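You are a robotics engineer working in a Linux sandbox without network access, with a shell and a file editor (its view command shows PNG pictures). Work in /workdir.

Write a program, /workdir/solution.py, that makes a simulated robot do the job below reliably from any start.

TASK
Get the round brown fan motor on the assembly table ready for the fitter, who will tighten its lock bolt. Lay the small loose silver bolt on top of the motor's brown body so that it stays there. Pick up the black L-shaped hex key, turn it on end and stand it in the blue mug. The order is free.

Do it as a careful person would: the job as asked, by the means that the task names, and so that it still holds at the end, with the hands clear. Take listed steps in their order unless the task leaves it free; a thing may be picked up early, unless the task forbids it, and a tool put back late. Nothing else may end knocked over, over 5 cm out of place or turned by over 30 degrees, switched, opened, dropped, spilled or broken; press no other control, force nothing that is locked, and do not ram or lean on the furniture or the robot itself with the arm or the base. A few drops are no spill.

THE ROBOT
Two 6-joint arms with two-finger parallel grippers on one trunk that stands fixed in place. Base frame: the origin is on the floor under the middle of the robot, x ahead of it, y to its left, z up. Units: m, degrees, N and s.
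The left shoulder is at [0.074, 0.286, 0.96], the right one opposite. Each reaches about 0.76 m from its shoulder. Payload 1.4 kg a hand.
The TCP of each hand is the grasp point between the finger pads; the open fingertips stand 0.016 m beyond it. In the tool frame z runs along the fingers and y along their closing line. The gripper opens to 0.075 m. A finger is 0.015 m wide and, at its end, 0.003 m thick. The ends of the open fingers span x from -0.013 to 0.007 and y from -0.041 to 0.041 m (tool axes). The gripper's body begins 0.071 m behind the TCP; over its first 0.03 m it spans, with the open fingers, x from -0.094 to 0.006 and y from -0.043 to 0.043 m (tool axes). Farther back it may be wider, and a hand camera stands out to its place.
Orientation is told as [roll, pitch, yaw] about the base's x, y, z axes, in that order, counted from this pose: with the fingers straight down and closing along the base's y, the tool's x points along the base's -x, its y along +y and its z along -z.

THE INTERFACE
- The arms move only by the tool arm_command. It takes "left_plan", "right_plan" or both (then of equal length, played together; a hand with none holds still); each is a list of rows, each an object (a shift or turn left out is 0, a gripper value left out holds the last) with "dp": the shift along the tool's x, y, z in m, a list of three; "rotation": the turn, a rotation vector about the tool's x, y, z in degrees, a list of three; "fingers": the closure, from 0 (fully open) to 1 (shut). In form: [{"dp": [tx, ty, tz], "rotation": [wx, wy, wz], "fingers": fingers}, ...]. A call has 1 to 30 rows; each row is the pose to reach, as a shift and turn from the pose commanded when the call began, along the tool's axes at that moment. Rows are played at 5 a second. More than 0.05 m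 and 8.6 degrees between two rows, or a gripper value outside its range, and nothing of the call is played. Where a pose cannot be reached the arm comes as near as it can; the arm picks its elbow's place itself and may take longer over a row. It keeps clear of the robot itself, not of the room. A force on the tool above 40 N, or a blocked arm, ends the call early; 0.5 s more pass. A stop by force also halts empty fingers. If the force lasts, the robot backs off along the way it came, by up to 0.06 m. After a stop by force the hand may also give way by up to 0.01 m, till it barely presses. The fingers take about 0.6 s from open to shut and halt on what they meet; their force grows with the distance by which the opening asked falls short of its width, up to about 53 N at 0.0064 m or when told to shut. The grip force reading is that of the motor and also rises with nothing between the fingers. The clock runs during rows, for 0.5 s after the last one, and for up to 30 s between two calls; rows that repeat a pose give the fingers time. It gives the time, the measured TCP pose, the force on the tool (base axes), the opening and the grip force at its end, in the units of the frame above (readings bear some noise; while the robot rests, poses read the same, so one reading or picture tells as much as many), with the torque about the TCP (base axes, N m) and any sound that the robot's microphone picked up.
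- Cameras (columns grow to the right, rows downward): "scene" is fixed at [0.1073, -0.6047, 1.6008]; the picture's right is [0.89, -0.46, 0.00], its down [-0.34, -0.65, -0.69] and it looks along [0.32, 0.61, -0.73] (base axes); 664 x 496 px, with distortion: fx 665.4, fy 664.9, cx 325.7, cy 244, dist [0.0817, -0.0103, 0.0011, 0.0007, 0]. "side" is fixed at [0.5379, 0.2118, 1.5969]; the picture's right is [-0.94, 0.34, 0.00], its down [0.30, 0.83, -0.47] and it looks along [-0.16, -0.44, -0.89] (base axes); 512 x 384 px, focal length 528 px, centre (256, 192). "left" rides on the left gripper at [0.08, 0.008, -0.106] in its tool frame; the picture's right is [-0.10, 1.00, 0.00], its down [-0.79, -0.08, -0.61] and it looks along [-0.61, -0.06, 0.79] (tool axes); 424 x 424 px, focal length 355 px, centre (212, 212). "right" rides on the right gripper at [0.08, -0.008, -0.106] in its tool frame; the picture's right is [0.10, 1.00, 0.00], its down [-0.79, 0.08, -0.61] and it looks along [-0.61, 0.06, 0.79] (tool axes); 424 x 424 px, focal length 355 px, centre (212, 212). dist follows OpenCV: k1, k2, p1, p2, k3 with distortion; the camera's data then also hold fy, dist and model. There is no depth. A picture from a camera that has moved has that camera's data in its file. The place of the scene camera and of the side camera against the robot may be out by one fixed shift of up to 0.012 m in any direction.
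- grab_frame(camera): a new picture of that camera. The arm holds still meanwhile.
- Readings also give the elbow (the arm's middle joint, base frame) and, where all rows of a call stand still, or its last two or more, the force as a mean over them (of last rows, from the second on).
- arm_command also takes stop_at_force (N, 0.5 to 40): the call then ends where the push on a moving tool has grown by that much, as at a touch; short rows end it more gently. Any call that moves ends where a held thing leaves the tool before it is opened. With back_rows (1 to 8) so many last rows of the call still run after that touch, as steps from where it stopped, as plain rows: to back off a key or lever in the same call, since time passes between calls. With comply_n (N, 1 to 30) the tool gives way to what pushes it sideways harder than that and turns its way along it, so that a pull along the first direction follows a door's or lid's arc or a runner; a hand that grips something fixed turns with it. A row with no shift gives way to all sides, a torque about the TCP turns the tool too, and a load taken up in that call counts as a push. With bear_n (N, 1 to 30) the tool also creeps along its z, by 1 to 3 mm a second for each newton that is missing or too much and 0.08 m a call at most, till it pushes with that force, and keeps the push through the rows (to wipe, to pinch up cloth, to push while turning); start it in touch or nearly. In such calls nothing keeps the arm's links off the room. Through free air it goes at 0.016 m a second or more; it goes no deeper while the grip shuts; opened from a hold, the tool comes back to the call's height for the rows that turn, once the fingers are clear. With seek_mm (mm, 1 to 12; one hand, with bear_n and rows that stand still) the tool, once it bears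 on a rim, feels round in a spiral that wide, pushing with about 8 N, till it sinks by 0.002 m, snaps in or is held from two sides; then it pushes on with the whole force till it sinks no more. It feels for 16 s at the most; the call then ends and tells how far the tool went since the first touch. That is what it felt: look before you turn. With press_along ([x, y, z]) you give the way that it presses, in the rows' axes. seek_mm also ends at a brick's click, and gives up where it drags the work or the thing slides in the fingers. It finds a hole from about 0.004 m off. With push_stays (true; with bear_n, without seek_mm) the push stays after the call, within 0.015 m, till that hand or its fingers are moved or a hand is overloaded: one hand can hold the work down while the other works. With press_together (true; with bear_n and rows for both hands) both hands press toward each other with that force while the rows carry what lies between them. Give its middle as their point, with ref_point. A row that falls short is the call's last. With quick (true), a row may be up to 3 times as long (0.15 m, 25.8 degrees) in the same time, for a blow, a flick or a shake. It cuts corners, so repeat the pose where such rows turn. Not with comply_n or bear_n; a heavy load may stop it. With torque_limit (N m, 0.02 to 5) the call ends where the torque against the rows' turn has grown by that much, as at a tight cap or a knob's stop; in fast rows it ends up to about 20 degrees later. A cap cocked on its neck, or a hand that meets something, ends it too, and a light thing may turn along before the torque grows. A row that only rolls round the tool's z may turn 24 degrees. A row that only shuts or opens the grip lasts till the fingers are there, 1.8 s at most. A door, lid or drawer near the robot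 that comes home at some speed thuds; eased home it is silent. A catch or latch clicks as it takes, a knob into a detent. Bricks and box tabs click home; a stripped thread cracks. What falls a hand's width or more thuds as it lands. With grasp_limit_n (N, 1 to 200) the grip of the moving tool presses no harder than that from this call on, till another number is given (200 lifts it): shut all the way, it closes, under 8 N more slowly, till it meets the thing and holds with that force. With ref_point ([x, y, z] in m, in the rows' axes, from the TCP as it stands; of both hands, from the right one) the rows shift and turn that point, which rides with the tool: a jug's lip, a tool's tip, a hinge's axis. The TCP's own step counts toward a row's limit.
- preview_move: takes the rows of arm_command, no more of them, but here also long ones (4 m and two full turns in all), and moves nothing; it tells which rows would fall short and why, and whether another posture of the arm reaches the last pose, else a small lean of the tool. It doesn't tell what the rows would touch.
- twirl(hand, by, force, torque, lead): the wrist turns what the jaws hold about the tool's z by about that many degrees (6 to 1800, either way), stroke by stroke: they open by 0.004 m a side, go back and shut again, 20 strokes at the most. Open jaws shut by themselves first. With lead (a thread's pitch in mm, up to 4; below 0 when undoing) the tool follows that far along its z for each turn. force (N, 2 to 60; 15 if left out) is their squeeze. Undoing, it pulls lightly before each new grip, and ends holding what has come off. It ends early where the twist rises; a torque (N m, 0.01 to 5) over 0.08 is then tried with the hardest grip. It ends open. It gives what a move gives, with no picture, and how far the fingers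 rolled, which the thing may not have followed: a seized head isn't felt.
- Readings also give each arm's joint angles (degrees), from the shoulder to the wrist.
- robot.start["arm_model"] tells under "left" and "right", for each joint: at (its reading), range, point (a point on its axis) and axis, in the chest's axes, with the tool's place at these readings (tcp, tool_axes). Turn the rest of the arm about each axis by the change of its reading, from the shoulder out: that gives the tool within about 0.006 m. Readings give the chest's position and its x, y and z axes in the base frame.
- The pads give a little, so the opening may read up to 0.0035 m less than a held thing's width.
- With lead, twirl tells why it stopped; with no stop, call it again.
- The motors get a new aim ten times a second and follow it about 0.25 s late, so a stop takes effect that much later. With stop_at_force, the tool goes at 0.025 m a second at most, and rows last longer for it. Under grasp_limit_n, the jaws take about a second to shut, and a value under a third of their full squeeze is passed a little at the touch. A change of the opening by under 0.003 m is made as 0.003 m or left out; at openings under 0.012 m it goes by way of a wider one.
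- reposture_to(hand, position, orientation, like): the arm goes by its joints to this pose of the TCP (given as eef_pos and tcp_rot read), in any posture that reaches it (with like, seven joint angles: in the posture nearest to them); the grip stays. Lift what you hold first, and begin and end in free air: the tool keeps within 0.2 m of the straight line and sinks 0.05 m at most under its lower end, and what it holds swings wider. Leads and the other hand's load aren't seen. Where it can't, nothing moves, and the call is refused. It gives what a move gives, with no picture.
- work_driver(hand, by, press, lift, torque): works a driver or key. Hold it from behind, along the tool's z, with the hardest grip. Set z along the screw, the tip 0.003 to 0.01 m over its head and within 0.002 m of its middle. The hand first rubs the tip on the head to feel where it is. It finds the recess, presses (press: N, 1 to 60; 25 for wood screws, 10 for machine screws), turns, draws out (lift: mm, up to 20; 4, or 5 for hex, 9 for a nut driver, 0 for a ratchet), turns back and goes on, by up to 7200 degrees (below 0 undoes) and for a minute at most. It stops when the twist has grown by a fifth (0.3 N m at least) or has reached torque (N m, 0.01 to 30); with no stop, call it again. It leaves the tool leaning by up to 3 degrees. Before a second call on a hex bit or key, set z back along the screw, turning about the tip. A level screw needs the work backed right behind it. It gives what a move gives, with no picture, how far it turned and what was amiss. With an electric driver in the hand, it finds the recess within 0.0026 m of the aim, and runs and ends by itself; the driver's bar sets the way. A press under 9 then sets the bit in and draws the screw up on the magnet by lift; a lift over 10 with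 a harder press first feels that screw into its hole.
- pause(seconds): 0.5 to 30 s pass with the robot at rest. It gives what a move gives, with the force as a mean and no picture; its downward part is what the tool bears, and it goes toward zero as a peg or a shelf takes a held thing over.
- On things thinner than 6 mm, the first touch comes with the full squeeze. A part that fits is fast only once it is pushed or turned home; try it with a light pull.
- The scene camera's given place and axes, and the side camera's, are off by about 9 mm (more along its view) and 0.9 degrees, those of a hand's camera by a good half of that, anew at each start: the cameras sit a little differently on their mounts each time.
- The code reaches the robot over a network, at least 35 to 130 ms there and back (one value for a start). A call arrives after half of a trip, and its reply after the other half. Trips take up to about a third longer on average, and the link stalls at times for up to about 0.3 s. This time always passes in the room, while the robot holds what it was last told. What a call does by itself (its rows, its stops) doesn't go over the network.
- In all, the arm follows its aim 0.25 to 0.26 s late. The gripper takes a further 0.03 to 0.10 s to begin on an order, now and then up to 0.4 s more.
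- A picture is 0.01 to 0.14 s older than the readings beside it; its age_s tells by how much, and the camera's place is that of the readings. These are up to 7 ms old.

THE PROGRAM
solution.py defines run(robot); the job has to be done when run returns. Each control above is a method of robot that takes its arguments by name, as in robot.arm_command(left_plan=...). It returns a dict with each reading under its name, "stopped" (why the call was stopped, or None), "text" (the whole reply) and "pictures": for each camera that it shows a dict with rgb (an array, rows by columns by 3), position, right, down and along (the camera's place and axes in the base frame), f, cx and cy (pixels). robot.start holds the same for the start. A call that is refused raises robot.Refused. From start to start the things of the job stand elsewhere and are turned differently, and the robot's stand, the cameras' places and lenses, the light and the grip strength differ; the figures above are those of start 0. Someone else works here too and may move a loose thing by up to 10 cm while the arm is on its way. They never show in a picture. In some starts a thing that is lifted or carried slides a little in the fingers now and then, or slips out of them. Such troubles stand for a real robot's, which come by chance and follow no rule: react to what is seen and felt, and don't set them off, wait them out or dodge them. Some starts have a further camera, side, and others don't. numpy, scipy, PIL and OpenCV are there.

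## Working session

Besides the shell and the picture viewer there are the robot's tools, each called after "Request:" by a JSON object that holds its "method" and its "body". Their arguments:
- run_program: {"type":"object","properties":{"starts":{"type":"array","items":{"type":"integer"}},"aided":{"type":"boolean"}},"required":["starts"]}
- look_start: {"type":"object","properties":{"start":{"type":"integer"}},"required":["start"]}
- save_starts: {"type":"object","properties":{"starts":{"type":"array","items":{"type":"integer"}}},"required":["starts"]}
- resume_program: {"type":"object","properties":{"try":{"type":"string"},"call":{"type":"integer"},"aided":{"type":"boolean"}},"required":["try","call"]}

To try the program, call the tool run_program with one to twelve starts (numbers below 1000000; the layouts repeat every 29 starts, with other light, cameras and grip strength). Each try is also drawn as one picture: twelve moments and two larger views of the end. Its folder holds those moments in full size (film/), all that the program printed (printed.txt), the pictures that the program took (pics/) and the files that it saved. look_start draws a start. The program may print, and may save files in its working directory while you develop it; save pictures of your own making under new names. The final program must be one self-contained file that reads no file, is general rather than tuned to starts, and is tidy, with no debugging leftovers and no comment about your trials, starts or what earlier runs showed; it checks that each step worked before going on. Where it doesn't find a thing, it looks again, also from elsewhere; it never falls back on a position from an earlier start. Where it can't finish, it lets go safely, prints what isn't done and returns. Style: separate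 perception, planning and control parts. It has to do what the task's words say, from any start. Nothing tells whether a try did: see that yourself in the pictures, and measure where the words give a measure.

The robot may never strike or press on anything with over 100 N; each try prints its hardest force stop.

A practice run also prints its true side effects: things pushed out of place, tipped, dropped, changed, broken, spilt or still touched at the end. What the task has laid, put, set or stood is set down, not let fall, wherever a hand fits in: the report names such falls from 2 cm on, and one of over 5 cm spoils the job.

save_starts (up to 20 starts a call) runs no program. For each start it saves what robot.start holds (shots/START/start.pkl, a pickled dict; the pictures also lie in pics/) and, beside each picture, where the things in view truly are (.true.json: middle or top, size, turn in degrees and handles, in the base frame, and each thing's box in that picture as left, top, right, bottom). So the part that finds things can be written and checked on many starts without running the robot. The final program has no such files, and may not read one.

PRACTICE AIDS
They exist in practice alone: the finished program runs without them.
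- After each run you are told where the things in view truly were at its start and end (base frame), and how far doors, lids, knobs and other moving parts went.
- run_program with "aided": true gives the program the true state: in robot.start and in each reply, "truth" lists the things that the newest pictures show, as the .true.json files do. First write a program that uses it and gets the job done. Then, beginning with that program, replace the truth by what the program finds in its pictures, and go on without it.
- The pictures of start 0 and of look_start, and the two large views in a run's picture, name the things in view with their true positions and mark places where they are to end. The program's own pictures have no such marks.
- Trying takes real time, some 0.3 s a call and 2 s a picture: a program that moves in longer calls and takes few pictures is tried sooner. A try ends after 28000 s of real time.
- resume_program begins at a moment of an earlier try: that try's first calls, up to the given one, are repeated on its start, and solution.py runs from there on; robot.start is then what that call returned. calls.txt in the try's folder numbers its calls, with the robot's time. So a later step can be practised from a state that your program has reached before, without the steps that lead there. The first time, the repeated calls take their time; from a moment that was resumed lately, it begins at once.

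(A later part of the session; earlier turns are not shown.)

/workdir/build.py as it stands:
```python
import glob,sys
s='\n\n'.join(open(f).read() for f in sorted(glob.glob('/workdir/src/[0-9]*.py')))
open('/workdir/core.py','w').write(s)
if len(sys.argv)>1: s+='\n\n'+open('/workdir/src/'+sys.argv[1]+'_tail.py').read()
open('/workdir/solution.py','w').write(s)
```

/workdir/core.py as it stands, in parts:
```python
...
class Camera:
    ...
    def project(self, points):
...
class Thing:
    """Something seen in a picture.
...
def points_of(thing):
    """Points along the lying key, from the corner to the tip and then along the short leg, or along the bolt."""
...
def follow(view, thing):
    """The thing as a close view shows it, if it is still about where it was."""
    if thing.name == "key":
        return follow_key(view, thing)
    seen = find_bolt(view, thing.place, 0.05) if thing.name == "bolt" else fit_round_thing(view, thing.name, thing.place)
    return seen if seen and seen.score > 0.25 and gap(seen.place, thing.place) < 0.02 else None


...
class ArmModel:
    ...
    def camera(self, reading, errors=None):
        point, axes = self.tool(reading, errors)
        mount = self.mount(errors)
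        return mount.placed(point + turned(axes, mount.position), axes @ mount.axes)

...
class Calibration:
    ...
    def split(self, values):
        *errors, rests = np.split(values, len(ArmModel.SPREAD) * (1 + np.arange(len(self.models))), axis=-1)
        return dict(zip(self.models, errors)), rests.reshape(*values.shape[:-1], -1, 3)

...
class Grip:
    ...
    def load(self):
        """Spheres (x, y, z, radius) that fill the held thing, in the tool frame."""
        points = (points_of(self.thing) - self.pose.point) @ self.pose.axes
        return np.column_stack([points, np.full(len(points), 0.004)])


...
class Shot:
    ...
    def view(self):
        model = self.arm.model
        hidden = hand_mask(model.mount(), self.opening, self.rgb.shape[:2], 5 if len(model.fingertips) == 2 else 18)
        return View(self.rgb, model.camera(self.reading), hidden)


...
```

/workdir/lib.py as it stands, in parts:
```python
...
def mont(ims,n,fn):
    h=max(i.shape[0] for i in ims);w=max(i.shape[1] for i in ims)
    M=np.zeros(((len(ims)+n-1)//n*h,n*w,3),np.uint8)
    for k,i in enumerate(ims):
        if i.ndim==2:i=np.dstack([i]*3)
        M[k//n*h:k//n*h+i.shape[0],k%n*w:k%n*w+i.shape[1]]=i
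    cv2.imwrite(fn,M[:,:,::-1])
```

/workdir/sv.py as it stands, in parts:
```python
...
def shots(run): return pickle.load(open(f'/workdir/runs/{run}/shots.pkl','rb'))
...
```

```bash
cd /workdir; cat src/60_job.py src/dev_tail.py; cat ed.py tr.sh zb.py
```

```text
# ---------------------------------------------------------------------------
# The job
# ---------------------------------------------------------------------------
APPROACH = (0.035, 0.022, 0.012)      # heights of the stages by which the hand comes down
ATTEMPTS = 4
NO_WORTH = -9.0


# --- taking and laying -----------------------------------------------------
def pick_up(bench, arm, name, plan):
    """Take a lying thing; plan gives the grip for the thing as last seen."""
    grip = plan(bench.home_in(arm, name, lambda thing: plan(thing).pose))
    arm.set_opening(grip.opening)
    bench.travel(arm, grip.pose.raised(APPROACH[0]))
    for _ in range(3):
        grip = adapted(bench, arm, grip, bench.confirm(arm, name))
        arm.lower_to(grip.pose, APPROACH[1:])
        if not arm.feel_down() or arm.pose.point[2] > grip.pose.point[2] + 0.012:
            raise Setback(f"the fingers did not find the table at the {name}")
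        bench.calibration.add_touch(arm.model, arm.reading)
        grip = grip_like(grip, bench.planner(arm), bench.reread())
        along, across, _ = (arm.pose.point - grip.pose.point) @ turn(UP * grip.pose.yaw)
        if abs(along) < 0.004 and abs(across) < 0.007:
            break
        arm.move(grip.pose.raised(APPROACH[0] + 0.01))
    else:
        raise Setback(f"the fingers kept missing the {name}")
    arm.close_on(replace(grip, pose=Pose(arm.pose.point - across * level(grip.pose.yaw + 90.0), grip.pose.yaw, arm.pose.lean)))
    bench.calibration.forget(name)
    arm.move(arm.pose.raised(0.06), row_shift=0.015)


def adapted(bench, arm, grip, thing):
    """The same grip on the thing as it is now seen, provided that there is still room for it."""
    grip = grip_like(grip, bench.planner(arm), thing)
    if bench.planner(arm).rating_of_grip(grip) < -0.25:
        raise Setback(f"there is no longer room to take the {thing.name} that way")
    return grip


def set_down(arm, pose, heights, release, tolerance):
    """Lower the held thing until it is borne, and let go only if that is at the expected height."""
    arm.lower_to(pose, heights)
    borne = arm.feel_down()
    if arm.lost_its_load or not borne or not -tolerance[0] < arm.pose.point[2] - pose.point[2] < tolerance[1]:
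        raise Setback(f"the {arm.grip.thing.name} did not come to rest at the height expected")
    arm.let_go(release)


def withdraw(arm, shift):
    arm.move(arm.pose.shifted(shift), row_shift=0.01)
    arm.let_go(FULL_OPENING)


def lay_on_table(bench, arm, pose, spot):
    bench.travel(arm, pose.raised(APPROACH[0] + 0.01))
    set_down(arm, pose, APPROACH, arm.grip.opening, (0.015, 0.03))
    bench.things[spot.name] = spot
    withdraw(arm, 0.06 * UP)


def put_back(bench):
    """Lay down on the table whatever a hand still holds."""
    for arm in bench.arms.values():
        if arm.grip is not None:
            lay_on_table(bench, arm, *plan_put_back(bench.planner(arm), arm.grip, arm.pose, bench.bare_table()))


# --- fetching --------------------------------------------------------------
def nearest_arm(bench, name):
    if name not in bench.things:
        return bench.arms["left" if name in ("key", "mug") else "right"]
    return min(bench.arms.values(), key=lambda arm: gap(arm.kinematics.base, bench.things[name].place))


def grip_for(bench, arm, chore, wherever=False):
    return plan_grip(bench.planner(arm), bench.things[chore.thing], bench.things[chore.holder], wherever)


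def choose_arm(bench, chore, regret):
    """An arm that has seen both things for itself and has a grip within regret of the best there could be."""
    def worth(arm, wherever=False):
        grip = grip_for(bench, arm, chore, wherever)
        return grip.worth if grip else NO_WORTH

    def enough():
        return max(max(worth(arm, wherever=True) for arm in bench.arms.values()) - regret, NO_WORTH + 1)

    for name in (chore.holder, chore.thing):
        if name not in bench.things:
            bench.locate(nearest_arm(bench, name), name)
    if max(map(worth, bench.arms.values())) < enough():
        bench.inspect(nearest_arm(bench, chore.thing), chore.holder, chore.thing)
    for arm in sorted(bench.arms.values(), key=worth, reverse=True):
        if worth(arm) >= enough():
            bench.inspect(arm, chore.holder, chore.thing)
            if worth(arm) >= enough() - 0.2:
                return arm
    return None


def shift(bench, chore):
    """Lay the thing anew, where and how an arm can take it well, if there is a way to."""
    plan = plan_shift({arm: bench.planner(arm) for arm in bench.arms.values()},
                      bench.things[chore.thing], bench.things[chore.holder], bench.bare_table())
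    if plan is not None:
        arm, grip, pose, spot = plan
        bench.locate(arm, chore.thing)
        pick_up(bench, arm, chore.thing, lambda thing: adapted(bench, arm, grip, thing))
        lay_on_table(bench, arm, pose, spot)


def fetch(bench, chore):
    """Pick the thing up with a grip from which it can be delivered, and tell the arm that holds it."""
    complaint = f"no way to take the {chore.thing} to the {chore.holder}"
    for regret in (0.75, 1.2):
        arm = choose_arm(bench, chore, regret)
        if arm is not None:
            break
        shift(bench, chore)
    else:
        bench.bold = True
        arm = required(choose_arm(bench, chore, np.inf), complaint)
    pick_up(bench, arm, chore.thing, lambda thing: required(grip_for(bench, arm, chore), complaint))
    return arm


# --- delivering ------------------------------------------------------------
def seat_pose(bench, arm, holder):
    """The pose in which the held thing rests on or in its holder, planned on a close look."""
    def plan(seen):
        return required(SEATS[arm.grip.thing.name](bench.planner(arm), seen, arm.grip), f"the {holder} is out of reach")[0]

    return plan(bench.home_in(arm, holder, plan))


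def corrected(bench, arm, pose, holder):
    """The pose, corrected by a last look at the motor or the mug that it was planned on."""
    before = bench.things[holder]
    return pose.shifted((bench.confirm(arm, holder).place - before.place) * [1, 1, 0])


def stand_key(bench, arm):
    pose = seat_pose(bench, arm, "mug")
    entry = pose.shifted(-0.008 * level(pose.yaw))
    bench.travel(arm, entry.raised(KEY_ENTRY_HEIGHT + 0.015))
    arm.lower_to(entry, (KEY_ENTRY_HEIGHT, KEY_ENTRY_HEIGHT - 0.01))
    if arm.feel_down(0.04):
        raise Setback("the key met something at the mug's mouth")
    arm.lower_to(entry, (0.022,))
    set_down(arm, corrected(bench, arm, pose, "mug"), (0.011,), KEY_RELEASE, (0.012, 0.02))
    del bench.things["key"]
    withdraw(arm, 0.015 * UP - 0.05 * pose.axes[:, 2])


def lay_bolt(bench, arm):
    pose = seat_pose(bench, arm, "motor")
    clear = 0.05 * UP - 0.015 * level(pose.yaw)
    bench.travel(arm, pose.shifted(clear))
    arm.lower_to(pose.shifted(-0.005 * level(pose.yaw)), (0.03,))
    set_down(arm, corrected(bench, arm, pose, "motor"), (0.02, 0.011), BOLT_RELEASE, (0.009, 0.012))
    del bench.things["bolt"]
    withdraw(arm, clear)


# --- the whole -------------------------------------------------------------
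@dataclass
class Chore:
    wording: str
    thing: str
    holder: str
    deliver: Callable
    evidence: Callable


CHORES = (Chore("stand the hex key in the mug", "key", "mug", stand_key, key_in_mug),
          Chore("lay the bolt on the motor", "bolt", "motor", lay_bolt, bolt_on_motor))


def is_done(bench, arm, chore):
    """Look at the motor or the mug, from other sides if need be, and judge the result."""
    holder = bench.things.get(chore.holder) or bench.locate(arm, chore.holder)
    for swing in (0.0, 40.0, -40.0):
        holder = (bench.look_at(arm, holder.name, holder.place, bench.CHECK_LOOK, arm.kinematics.facing(holder.place) + swing)
                  or bench.locate(arm, holder.name))
        if chore.evidence(bench.last_shot.view(), holder) > 0.65:
            bench.things.pop(chore.thing, None)
            return True
    return False


def recover(bench):
    """After a setback: note what was lost and where, lift the hands and open those that hold nothing."""
    for arm in bench.arms.values():
        if arm.lost_its_load:
            lost, arm.grip = arm.grip.thing, None
            bench.things[lost.name] = replace(lost, place=lost.place + (arm.pose.point - middle_of(lost)) * [1, 1, 0])
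        lift = UP * max(TABLE_Z + (0.2 if arm.grip else 0.12) - arm.pose.point[2], 0.0)
        if arm.grip is not None:
            arm.move(arm.pose.shifted(lift), row_shift=0.015)
        elif arm.opening < FULL_OPENING - 0.005:
            arm.let_go(min(arm.opening + 0.015, FULL_OPENING))
            withdraw(arm, lift)


def carry_out(bench, chore):
    """Fetch, deliver and check, going on from wherever a setback leaves things. Tells whether it is done."""
    carrier, tries, bench.bold = None, 0, False
    for _ in range(ATTEMPTS):
        try:
            recover(bench)
            if carrier is not None and carrier.grip is None and is_done(bench, carrier, chore):
                return True
            if carrier is None or carrier.grip is None or tries == 2:
                carrier, tries = None, 0
                put_back(bench)
                carrier = fetch(bench, chore)
            tries += 1
            chore.deliver(bench, carrier)
            if is_done(bench, carrier, chore):
                return True
            print(f"The {chore.thing} is not seen where it was put")
        except Setback as setback:
            print(f"Setback: {setback}")
    return False


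def persist(bench, step):
    """Do a step that has no check of its own, again after a setback."""
    for _ in range(3):
        try:
            recover(bench)
            return step(bench)
        except Setback as setback:
            print(f"Setback: {setback}")


def run(robot):
    bench = Bench(robot)
    persist(bench, Bench.survey)
    undone = CHORES
    for _ in range(1):
        undone = [chore for chore in undone if not carry_out(bench, chore)]
    persist(bench, put_back)
    persist(bench, Bench.clear_hands)
    for chore in undone:
        print(f"Not done: {chore.wording}")
import sys, time, pickle; sys.path.insert(0,'/workdir')
import dev
_run=run; _T={}; _R=[None]; _shots=[]
def _true(T):
    for t in T or []:
        if 'centre' not in t: continue
        n=t['name']; c=np.array(t['centre']); y=t['yaw']
        if n=='fan motor': _T['motor']=(c*[1,1,0]+UP*.78,None,t)
        if n=='enamel mug': _T['mug']=((c-0.016*level(y))*[1,1,0]+UP*.78,y,t)
        if n=='hex key': _T['key']=(c+.0447*level(y)-.0152*level(y+90),y+180,t)
        if n=='mounting bolt': _T['bolt']=(c,y,t)
_f=open('trace.txt','w')
def _p(*a): print(len(_R[0].log)-1,*a,file=_f,flush=True)
def _ps(p): return f'({p.point[0]:.3f} {p.point[1]:.3f} {p.point[2]:.3f} y{p.yaw:.0f} l{p.lean:.0f})'
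def _ts(t):
    if t is None: return 'None'
    s=f'{t.place.round(3)} h{t.heading or 0:.0f} s{t.score:.2f}'
    if t.name in _T: s+=f' err{((t.place-_T[t.name][0])*1e3).round(0)}'
    return s
def _wrap(o,n,f):
    g=getattr(o,n) if not isinstance(o,dict) else o[n]
    def w(*a,**k):
        r=g(*a,**k); _true(_R[0].log[-1][2].get('truth')); f(r,*a,**k); return r
    if isinstance(o,dict): o[n]=w
    else: setattr(o,n,w)
def _gl(r,b,arm,name,near,search):
    _p('glance',arm.hand,name,_ts(r),_ps(arm.pose),f'mis{b.calibration.misfit:.0f} n{len(b.calibration.rests)} t{len(arm.model.fingertips)}')
    _keep(b.last_shot,name,r,near)
def _keep(s,name,r,near=None):
    c=s.arm.model; cam=c.camera(s.reading); m=c.mount()
    _shots.append(dict(i=len(_R[0].log)-1,name=name,rgb=s.rgb,cam=(cam.position,cam.axes,cam.focal,cam.centre),mount=(m.position,m.axes,m.focal,m.centre),opening=s.opening,near=near,found=r and (r.place,r.heading,r.score),hand=s.arm.hand,read=(s.reading.point,s.reading.axes),truth={k:v[:2] for k,v in _T.items()}))
_wrap(Bench,'glance',_gl)
_cf=Bench.confirm
def _cf2(b,arm,name):
    t=b.things[name]; r=None
    try: r=_cf(b,arm,name); return r
    finally:
        _true(_R[0].log[-1][2].get('truth'))
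        _p('confirm',name,_ts(r),'shift',r and ((r.place-t.place)*1e3).round(1)); _keep(b.last_shot,name,r,(t.place,t.heading,t.side)); _shots[-1]['confirm']=1
Bench.confirm=_cf2
def _sv(r,b):
    _p('survey',*[f'\n     {n} {_ts(t)}' for n,t in b.things.items()],'tote',len(b.tote),b.tote[:,1].max() if len(b.tote) else '')
    for s in b.survey_shots: _keep(s,'survey',None)
_wrap(Bench,'survey',_sv)
_wrap(Bench,'map_furniture',lambda r,b:_p('post',_ts(b.things.get('post'))))
_wrap(Arm,'move',lambda r,arm,g,**k:np.linalg.norm(arm.pose.point-g.point)>.022 and _p('MISS',arm.hand,_ps(g),_ps(arm.pose)))
_last=[None]
_wrap(Arm,'lower_to',lambda r,arm,p,h:(_last.__setitem__(0,p),_p('lower',_ps(p),'miss',((arm.pose.point-p.point)*1e3).round(1))))
def _fd(r,arm,reach=None):
    _p('feel',r,'miss',((arm.pose.point-_last[0].point)*1e3).round(1),'F',arm.force,'w',arm.opening)
    if EXTRA and arm.grip and reach is None: rgb,rd=arm.picture(); _keep(Shot(arm,rgb,rd,arm.opening),'feel',None); _true(_R[0].log[-1][2].get('truth')); _p('   held',_tr(arm.grip.thing.name))
_wrap(Arm,'feel_down',_fd)
def _co(r,arm,g):
    _p('closed',arm.hand,g.thing.name,arm.opening,'rev',int(np.linalg.norm(g.load[0,:3])<.04),'worth',round(g.worth,2),_ps(g.pose))
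_wrap(Arm,'close_on',_co)
def _tr(n): t=_T.get(n); return '' if t is None else [t[2].get(k) for k in('centre','yaw','tilt','foot_top_z')]
for _c in CHORES: _wrap(_c,'evidence',lambda r,v,t,_n=_c.evidence.__name__:(_p(_n,round(r,2),_tr(_n[:_n.index('_')])),_shots[-1].update(name=_n,evidence=r)))
_wrap(globals(),'lay_on_table',lambda r,b,a,p,s:_p('laid on table',s.name,_ps(p)))
def _init(s,*a): Exception.__init__(s,*a); _p('SETBACK',*a)
Setback.__init__=_init
EXTRA=True
def run(robot):
    _R[0]=dev.Rec(robot); _true(robot.start.get('truth')); t0=time.process_time()
    try: _run(_R[0])
    finally:
        _p('cpu',round(time.process_time()-t0)); pickle.dump(_shots,open('shots.pkl','wb'))
        for n,k,o in _R[0].log[1:]:
            if k.get('camera') in('left','right'): o['pictures']={}
        _R[0].save()
def sub(p,*pairs):
    p='/workdir/src/'+p; s=open(p).read()
    for a,b in pairs:
        assert s.count(a)==1,(s.count(a),a)
        s=s.replace(a,b)
    open(p,'w').write(s)
def between(p,a,b,new):
    p='/workdir/src/'+p; s=open(p).read(); i=s.index(a); j=s.index(b,i) if b else len(s)
    open(p,'w').write(s[:i]+new+s[j:])
#!/bin/bash
# tr.sh runprefix [regex]: compact traces
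for d in runs/$1_start*; do echo "== ${d#runs/}"; grep -E "${2:-SETBACK|None|MISS|shifted|held|key_in|bolt_on|cpu|closed|confirm}" $d/trace.txt | cut -c1-150 | sed 's/  */ /g'; done
"zb.py runs: zoom on bolt fits (refit with the current code; red new, blue as run)"
import sys,glob,sv,lib
from core import *
ims=[]; MAXD=float(sys.argv[1])
for r in sorted(sum((glob.glob(f'runs/{a}*') for a in sys.argv[2:]),[])):
    for d in sv.shots(r[5:]):
        if d['name']!='bolt' or not d['found']: continue
        v=sv.view(d); p,h,_=d['found']
        if v.camera.depth(p)>MAXD or ('truth' in d and 'bolt' in d['truth'] and gap(p,d['truth']['bolt'][0])>.04): continue
        t=find_bolt(v,p,.05); c=v.camera.project(p); S=int(.055/v.pixel_size(p)); k=170/S
        M=np.array([[k,0,85-k*c[0]],[0,k,85-k*c[1]]]); im=cv2.warpAffine(d['rgb'],M,(170,170),flags=cv2.INTER_CUBIC)
        if t:
            for u in v.camera.project(bolt_outline(v.camera,t.place,t.heading)[0])[::2]: cv2.circle(im,tuple(np.rint(M@np.r_[u,1]).astype(int)),1,(255,0,0),-1)
        cv2.putText(im,f"{r.split('start')[1]}:{d['i']} {t.score if t else 0:.2f} {gap(t.place,p)*1e3 if t else 0:.0f}",(2,12),0,.4,(0,0,0),1); ims.append(im)
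lib.mont(ims[:40],10,'view/a.png'); print(len(ims))
```

```bash
cd /workdir; cat sv.py; python3 build.py dev; python3 sv.py 4 0.8 '^key$' 015_start165 015_start167 2>&1 | tail -3; grep -c . runs/015_start165/trace.txt; grep -E "confirm|SETBACK" runs/015_start16[57]/trace.txt | head -20
```

```text
"sv.py ncols scale filter runs... : montage of kept shots with found marks"
import sys,pickle,lib,cv2,re
from core import *
def shots(run): return pickle.load(open(f'/workdir/runs/{run}/shots.pkl','rb'))
def view(d): return View(d['rgb'],Camera(*d['cam']),hand_mask(Camera(*d['mount']),d['opening'],(424,424),5))
def draw(im,cam,name,place,h):
    if name=='bolt': P=bolt_outline(cam,place,h)[0]
    elif name=='key': P=place+np.linspace(0,KEY_LONG,8)[:,None]*level(h)
    elif name in('motor','bolt_on_motor'): P=np.r_[ring(.0718,.032,24),ring(.008,.115,8)]+place
    else: P=np.r_[ring(RIM_RADIUS,RIM_HEIGHT,24),ring(.039,.002,12)]+place
    for u in cam.project(P): cv2.circle(im,tuple(np.rint(u).astype(int)),1,(255,0,0) if name in('key','bolt') else (0,255,0),-1)
if __name__=='__main__':
    ims=[]; sc=float(sys.argv[2])
    for run in sys.argv[4:]:
        for d in shots(run):
            if not re.search(sys.argv[3],d['name']+str(d['i'])): continue
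            im=d['rgb'].copy()
            if d['found']: draw(im,Camera(*d['cam']),d['name'],*d['found'][:2])
            im=cv2.resize(im,None,fx=sc,fy=sc,interpolation=cv2.INTER_AREA)
            cv2.putText(im,f"{run.split('start')[1]}:{d['i']} {d['name'][:6]} {d.get('evidence',d['found'][2] if d['found'] else 0):.2f}",(3,14),0,.5,(255,255,0),1); ims.append(im)
    lib.mont(ims,int(sys.argv[1]),'/workdir/view/a.png')
  File "/workdir/lib.py", line 56, in mont
    h=max(i.shape[0] for i in ims);w=max(i.shape[1] for i in ims)
ValueError: max() iterable argument is empty
49
runs/015_start165/trace.txt:25 SETBACK the key is no longer where it was
runs/015_start165/trace.txt:25 confirm key None shift None
runs/015_start165/trace.txt:37 SETBACK the key is no longer where it was
runs/015_start165/trace.txt:37 confirm key None shift None
runs/015_start165/trace.txt:49 SETBACK the key is no longer where it was
runs/015_start165/trace.txt:49 confirm key None shift None
runs/015_start165/trace.txt:61 SETBACK the key is no longer where it was
runs/015_start165/trace.txt:61 confirm key None shift None
runs/015_start165/trace.txt:75 confirm bolt [ 0.441 -0.218  0.784] h39 s1.00 err[-4.  4.  0.] shift [ 0.3 -0.3  0. ]
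runs/015_start165/trace.txt:85 confirm motor [ 0.532 -0.003  0.78 ] h0 s0.69 err[-4.  8. -0.] shift [ 0.3 -0.1  0.5]
runs/015_start167/trace.txt:25 SETBACK the key is no longer where it was
runs/015_start167/trace.txt:25 confirm key None shift None
runs/015_start167/trace.txt:37 SETBACK the key is no longer where it was
runs/015_start167/trace.txt:37 confirm key None shift None
runs/015_start167/trace.txt:49 SETBACK the key is no longer where it was
runs/015_start167/trace.txt:49 confirm key None shift None
runs/015_start167/trace.txt:61 SETBACK the key is no longer where it was
runs/015_start167/trace.txt:61 confirm key None shift None
runs/015_start167/trace.txt:74 confirm bolt [ 0.503 -0.194  0.784] h123 s1.00 err[4. 4. 0.] shift [0.3 0.  0. ]
runs/015_start167/trace.txt:85 confirm motor [ 0.551 -0.043  0.78 ] h0 s0.68 err[-2.  9.  0.] shift [-1.7  0.2 -1. ]
```

```bash
cd /workdir; cat > kc.py <<'EOF'
"kc.py runs: key confirm pictures, re-followed with the current code"
import sys,glob,sv,lib
from core import *
ims=[]
for r in sorted(sum((glob.glob(f'runs/{a}*') for a in sys.argv[2:]),[])):
    n=0
    for d in sv.shots(r[5:]):
        if d['name']!='key' or not d.get('confirm'): continue
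        n+=1
        if n>int(sys.argv[1]): break
        v=sv.view(d); p,h,s=d['near']; t=follow(v,Thing('key',p,h,s)); im=d['rgb'].copy()
        im[v.free==0]=im[v.free==0]//2+np.array([0,40,0],np.uint8)
        for u in v.camera.project(points_of(Thing('key',p,h,s))): cv2.circle(im,tuple(np.rint(u).astype(int)),2,(0,0,255),-1)
        if t:
            for u in v.camera.project(points_of(t)): cv2.circle(im,tuple(np.rint(u).astype(int)),2,(255,0,0),-1)
        cv2.putText(im,f"{r.split('start')[1]}:{d['i']} {len(t.marks) if t else None} {((t.place-p)*1e3).round(1)[:2] if t else ''}",(2,16),0,.6,(255,255,0),1); ims.append(cv2.resize(im,None,fx=.75,fy=.75,interpolation=cv2.INTER_AREA))
lib.mont(ims[:15],5,'view/a.png'); print(len(ims))
EOF
python3 kc.py 2 015
```

```text
15
```

View /workdir/view/a.png

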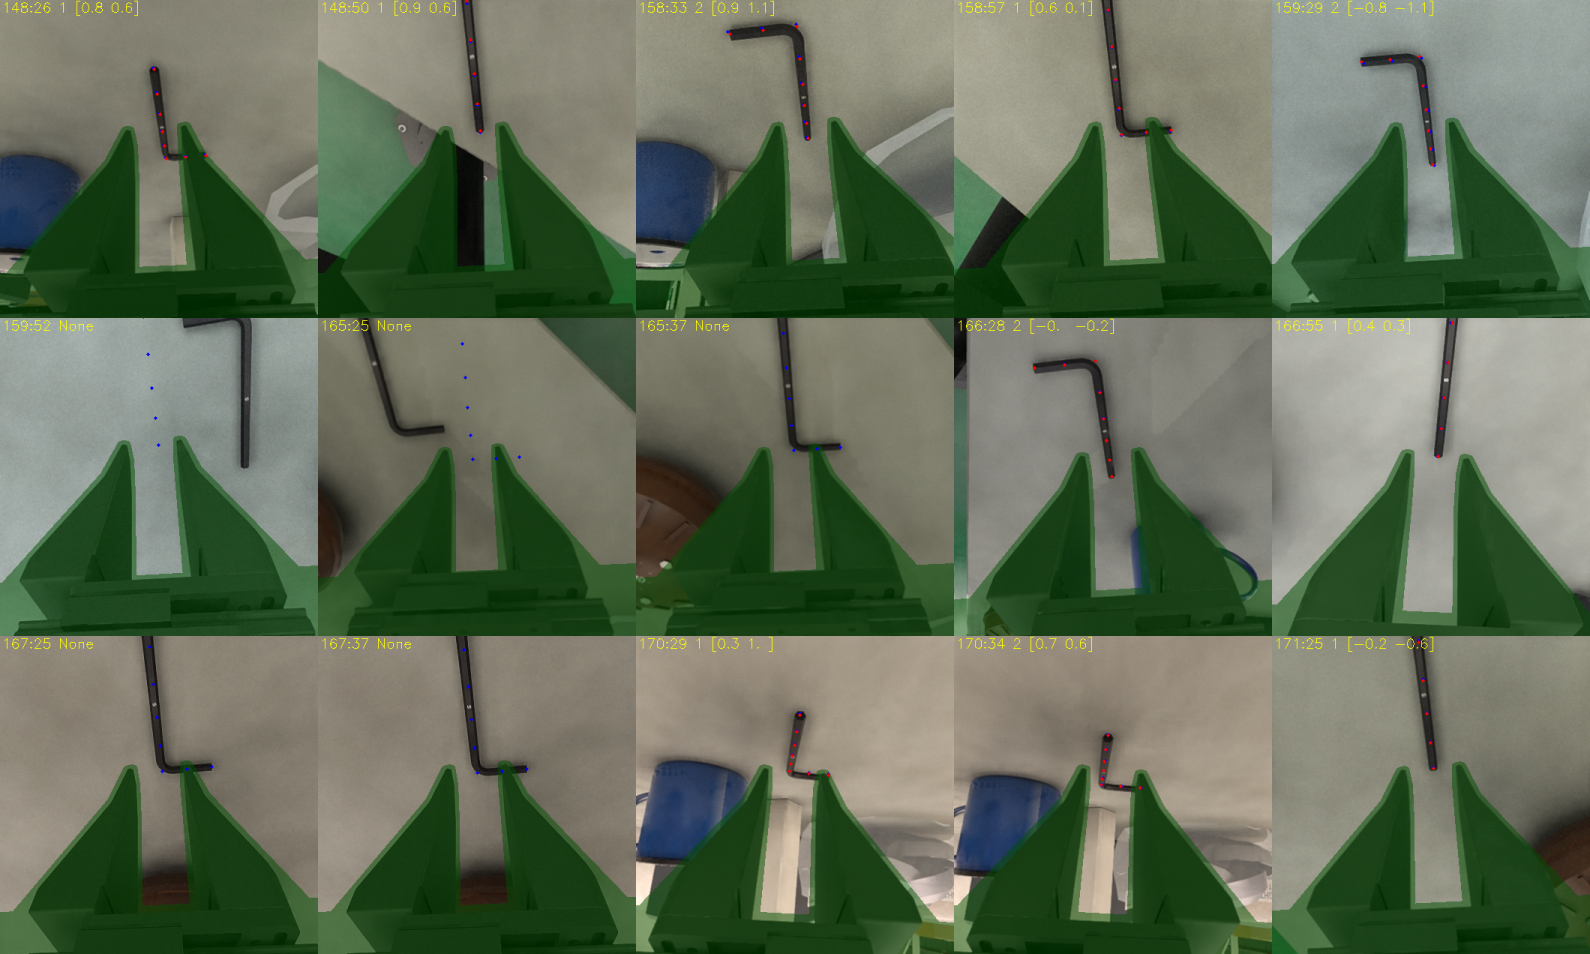

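```bash
cd /workdir; cat miss.py; python3 miss.py 015 2>&1 | tail -50; cat lg.py
```

```text
import sys,re,glob,numpy as np
for r in sorted(sum((glob.glob(f'runs/{a}*') for a in sys.argv[1:]),[])):
    L=open(r+'/trace.txt').read().split('\n'); out=[]
    for a,b in zip(L,L[1:]):
        if ' lower ' in a and ' feel ' in b and 'True' in b:
            f=lambda s:np.array(re.search(r'miss \[(.*?)\]',s)[1].split(),float); p=np.array(re.search(r'\((\S+) (\S+) (\S+) y(\S+) l(\S+)\)',a).groups(),float)
            w=float(b.split()[-1]); out.append(f"{'B' if w>.05 else 'k' if w>.02 and w<.03 else 'b' if w>.03 else 'K'} l{p[4]:.0f} {f(a).round().astype(int)}>{f(b).round().astype(int)}")
    print(r[14:],re.sub(r'\[ +','[',re.sub(' +',' ',' | '.join(out))))
148 k l20 [-1 0 11]>[0 0 0] | K l20 [0 0 11]>[1 1 0] | k l-8 [0 1 10]>[1 0 0] | K l70 [-4 3 4]>[4 -1 -2] | B l-5 [1 0 12]>[1 -1 2] | b l30 [5 2 14]>[8 3 -2]
158 k l20 [2 0 13]>[2 0 -1] | K l20 [-1 0 11]>[0 0 0] | k l-8 [0 0 11]>[1 0 0] | K l70 [-5 0 5]>[2 -2 -4] | B l20 [3 2 22]>[4 2 -2] | B l10 [4 1 20]>[4 1 -2] | b l30 [2 1 13]>[7 5 -2]
159 k l10 [-2 0 11]>[0 -1 -1] | K l10 [1 -1 13]>[1 -1 0] | k l30 [3 -1 19]>[3 -1 0] | K l30 [0 0 12]>[5 -2 -1] | k l-8 [0 1 11]>[0 0 1] | K l70 [-5 -1 5]>[3 -2 -1] | B l10 [-1 0 12]>[0 0 0] | b l30 [1 2 13]>[6 3 0]
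165 B l10 [1 0 11]>[0 0 5] | b l30 [5 3 16]>[7 4 -1]
166 k l10 [1 0 12]>[1 -1 0] | K l10 [-1 0 10]>[1 -1 1] | k l-8 [3 2 12]>[5 2 -2] | K l70 [-3 -4 0]>[2 3 -2] | B l0 [-1 0 10]>[0 0 -1] | b l28 [0 0 10]>[4 3 0]
167 B l20 [0 0 13]>[0 0 -2] | b l30 [5 2 17]>[7 5 -2]
170 k l40 [2 2 22]>[2 2 3] | k l40 [3 2 20]>[6 4 1] | k l40 [2 2 21]>[2 2 -1] | K l40 [-2 -1 8]>[4 4 0] | k l-8 [-1 0 10]>[0 0 0] | K l70 [1 0 97]>[1 -1 65] | K l70 [2 0 97]>[2 1 66] | K l-8 [-1 0 10]>[-2 -1 -2] | k l-8 [1 0 11]>[2 0 -2] | K l70 [-4 2 1]>[3 0 -5] | B l10 [1 0 13]>[0 0 -2] | b l35 [4 1 15]>[9 3 0]
171 k l-4 [1 0 14]>[2 0 3] | K l71 [-4 -1 6]>[2 -2 1] | B l10 [2 0 16]>[4 0 -5] | b l35 [3 2 18]>[4 3 -2]
import pickle,sys,numpy as np,lib
log=pickle.load(open(sys.argv[1]+'/log.pkl','rb')); h=sys.argv[2]; a,b=int(sys.argv[3]),int(sys.argv[4])
prev=None
for i,(n,k,o) in enumerate(log):
    if h+'_eef_pos' not in o:
        if a<=i<=b: print(i,n,k)
        continue
    p=np.array(o[h+'_eef_pos']); R=lib.rot_from_reading(o[h+'_tcp_rot'])
    if a<=i<=b and prev is not None and h+'_plan' in k:
        r=k[h+'_plan']; d=prev[1]@np.array(r[-1].get('dp',[0,0,0]))
        print(i,len(r),'cmd',(d*1e3).round(1),'got',((p-prev[0])*1e3).round(1),'z',p[2],'F',o[h+'_force'],'w',o[h+'_gripper_width'],(o['stopped'] or '')[:60],{x:y for x,y in k.items() if 'plan' not in x} or '')
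    prev=(p,R)
```

```bash
cd /workdir; cat > fe.py <<'EOF'
import pickle,sys,glob,numpy as np,lib,re
for r in sorted(sum((glob.glob(f'runs/{a}*') for a in sys.argv[1:]),[])):
    log=pickle.load(open(r+'/log.pkl','rb')); prev={}
    for i,(n,k,o) in enumerate(log):
        for h in('left','right'):
            if h+'_eef_pos' not in o: continue
            p=np.array(o[h+'_eef_pos'])
            if 'bear_n' in k and h+'_plan' in k:
                print(r[14:],i,len(k[h+'_plan']),'dz',round((p-prev[h][0])[2]*1e3,1),'dt',round(o['time']-prev[h][2],1),'F',prev[h][1],o[h+'_force'],'w',o[h+'_gripper_width'],o['stopped'])
                last=o['text']
            prev[h]=(p,o[h+'_force'],o['time'])
print(last)
EOF
python3 fe.py 015_start165 015_start170 015_start158 015_start171
```

```text
158 36 10 dz -13.8 dt 2.6 F [0.5, -0.1, 2.5] [-0.1, 0.7, 4.2] w 0.0261 None
158 43 10 dz -11.0 dt 2.7 F [-0.4, -0.1, 1.0] [-0.3, 0.0, 4.5] w 0.0046 None
158 60 10 dz -10.9 dt 2.7 F [1.6, -0.3, 1.4] [0.5, -0.4, 5.5] w 0.0264 None
158 68 14 dz -42.4 dt 3.5 F [-0.1, 0.4, -1.4] [0.2, 0.5, 1.7] w 0.0048 None
158 72 10 dz -8.9 dt 2.6 F [-3.9, 0.7, 1.6] [-2.7, 0.3, 4.1] w 0.0048 None
158 94 10 dz -24.6 dt 2.7 F [1.6, 0.3, 1.6] [0.3, -0.1, 4.1] w 0.0599 None
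158 110 10 dz -25.9 dt 2.7 F [-6.7, -1.8, 1.1] [0.8, 0.7, 3.8] w 0.0599 None
158 125 10 dz -22.7 dt 2.6 F [1.6, 0.4, 1.8] [0.1, 0.3, 4.8] w 0.0599 None
158 135 10 dz -14.7 dt 2.7 F [-8.3, -5.9, -0.2] [1.5, 0.0, 3.4] w 0.035 None
165 78 10 dz -6.0 dt 2.7 F [-0.3, 0.0, 3.5] [0.5, -1.2, 5.3] w 0.0601 None
165 88 10 dz -17.0 dt 2.7 F [0.4, 1.5, 2.0] [1.7, 0.0, 2.7] w 0.0351 None
170 32 10 dz -18.3 dt 2.5 F [-0.1, -0.3, 1.6] [-0.4, -0.4, 3.9] w 0.0267 None
170 37 10 dz -19.0 dt 2.5 F [0.8, 0.6, 1.2] [-2.5, -0.7, 1.8] w 0.0267 None
170 42 10 dz -21.6 dt 2.6 F [0.0, -0.7, 1.3] [-2.7, -2.8, 5.7] w 0.0267 None
170 49 10 dz -7.7 dt 2.5 F [-1.8, -1.5, 1.7] [-1.6, -0.6, 4.9] w 0.0043 None
170 67 10 dz -10.1 dt 2.5 F [3.0, -2.1, 2.6] [0.1, -1.2, 4.1] w 0.0264 None
170 76 14 dz -32.1 dt 3.4 F [3.7, -1.5, 0.9] [-0.1, -1.1, 2.1] w 0.0043 None
170 84 14 dz -31.4 dt 3.4 F [3.1, -1.8, 0.4] [-0.2, -0.7, 2.2] w 0.0043 None
170 91 10 dz -11.9 dt 2.6 F [-1.9, 0.2, 0.9] [1.3, 0.2, 3.6] w 0.0043 None
170 107 10 dz -13.4 dt 2.6 F [-0.3, 0.5, 1.0] [-0.9, 0.3, 3.9] w 0.0264 None
170 116 14 dz -45.9 dt 3.4 F [0.5, 0.4, 2.0] [1.4, -1.3, 1.9] w 0.0043 None
170 120 10 dz -5.4 dt 2.5 F [-5.4, 1.7, 1.6] [-4.3, 1.2, 3.8] w 0.0043 None
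170 140 10 dz -14.1 dt 2.6 F [0.2, 1.3, 2.5] [-1.3, 0.2, 4.6] w 0.0597 None
170 150 10 dz -14.8 dt 2.7 F [-0.7, 0.2, 1.4] [-6.7, -1.3, 3.0] w 0.035 None
171 28 10 dz -10.3 dt 2.6 F [1.1, -2.2, 1.3] [4.6, -3.2, 4.8] w 0.0266 None
171 37 14 dz -42.2 dt 3.4 F [-1.8, 0.3, -1.3] [0.3, 0.1, 1.2] w 0.0042 None
171 41 10 dz -5.0 dt 2.5 F [-10.2, 3.1, 1.1] [-5.0, 1.6, 3.1] w 0.0042 None
171 63 10 dz -21.4 dt 2.5 F [-2.6, -1.8, 0.4] [3.0, -0.4, 1.3] w 0.0598 None
171 73 10 dz -19.1 dt 2.6 F [0.9, -0.6, 2.0] [5.1, 2.3, 4.7] w 0.0353 None
time: 107.9
left_eef_pos: [0.2128, 0.5226, 1.0087]
left_tcp_rot: [-0.2, -12.8, 33.2]
left_force: [-0.1, -2.0, -0.6]
left_mean force: [-0.6, -1.88, -1.24]
left_wrist_torque: [0.04, 0.03, 0.06]
left_gripper_width: 0.0745
left_finger_force: 0.0
left_joint angles: [-55.1, -2.1, 0.0, 99.2, 71.1, 85.1, -21.5]
left_elbow: [0.0662, 0.3079, 1.224]
right_eef_pos: [0.5954, -0.0243, 0.8654]
right_tcp_rot: [2.0, -38.8, 23.2]
right_force: [5.1, 2.3, 4.7]
right_mean force: [2.97, 1.61, 2.98]
right_wrist_torque: [-0.06, 0.14, -0.02]
right_gripper_width: 0.0353
right_finger_force: 50.9
right_joint angles: [27.2, 54.8, 0.0, 56.3, 30.1, 90.6, 3.1]
right_elbow: [0.2699, -0.1921, 1.1119]
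right joints allow a turn about the tool's z of: [110.0, -120.0]
chest position: [0.0, 0.0001, 0.9599]
chest axes: [[1.0, 0.0, 0.0001], [0.0, 1.0, 0.0], [-0.0001, 0.0, 1.0]]
```

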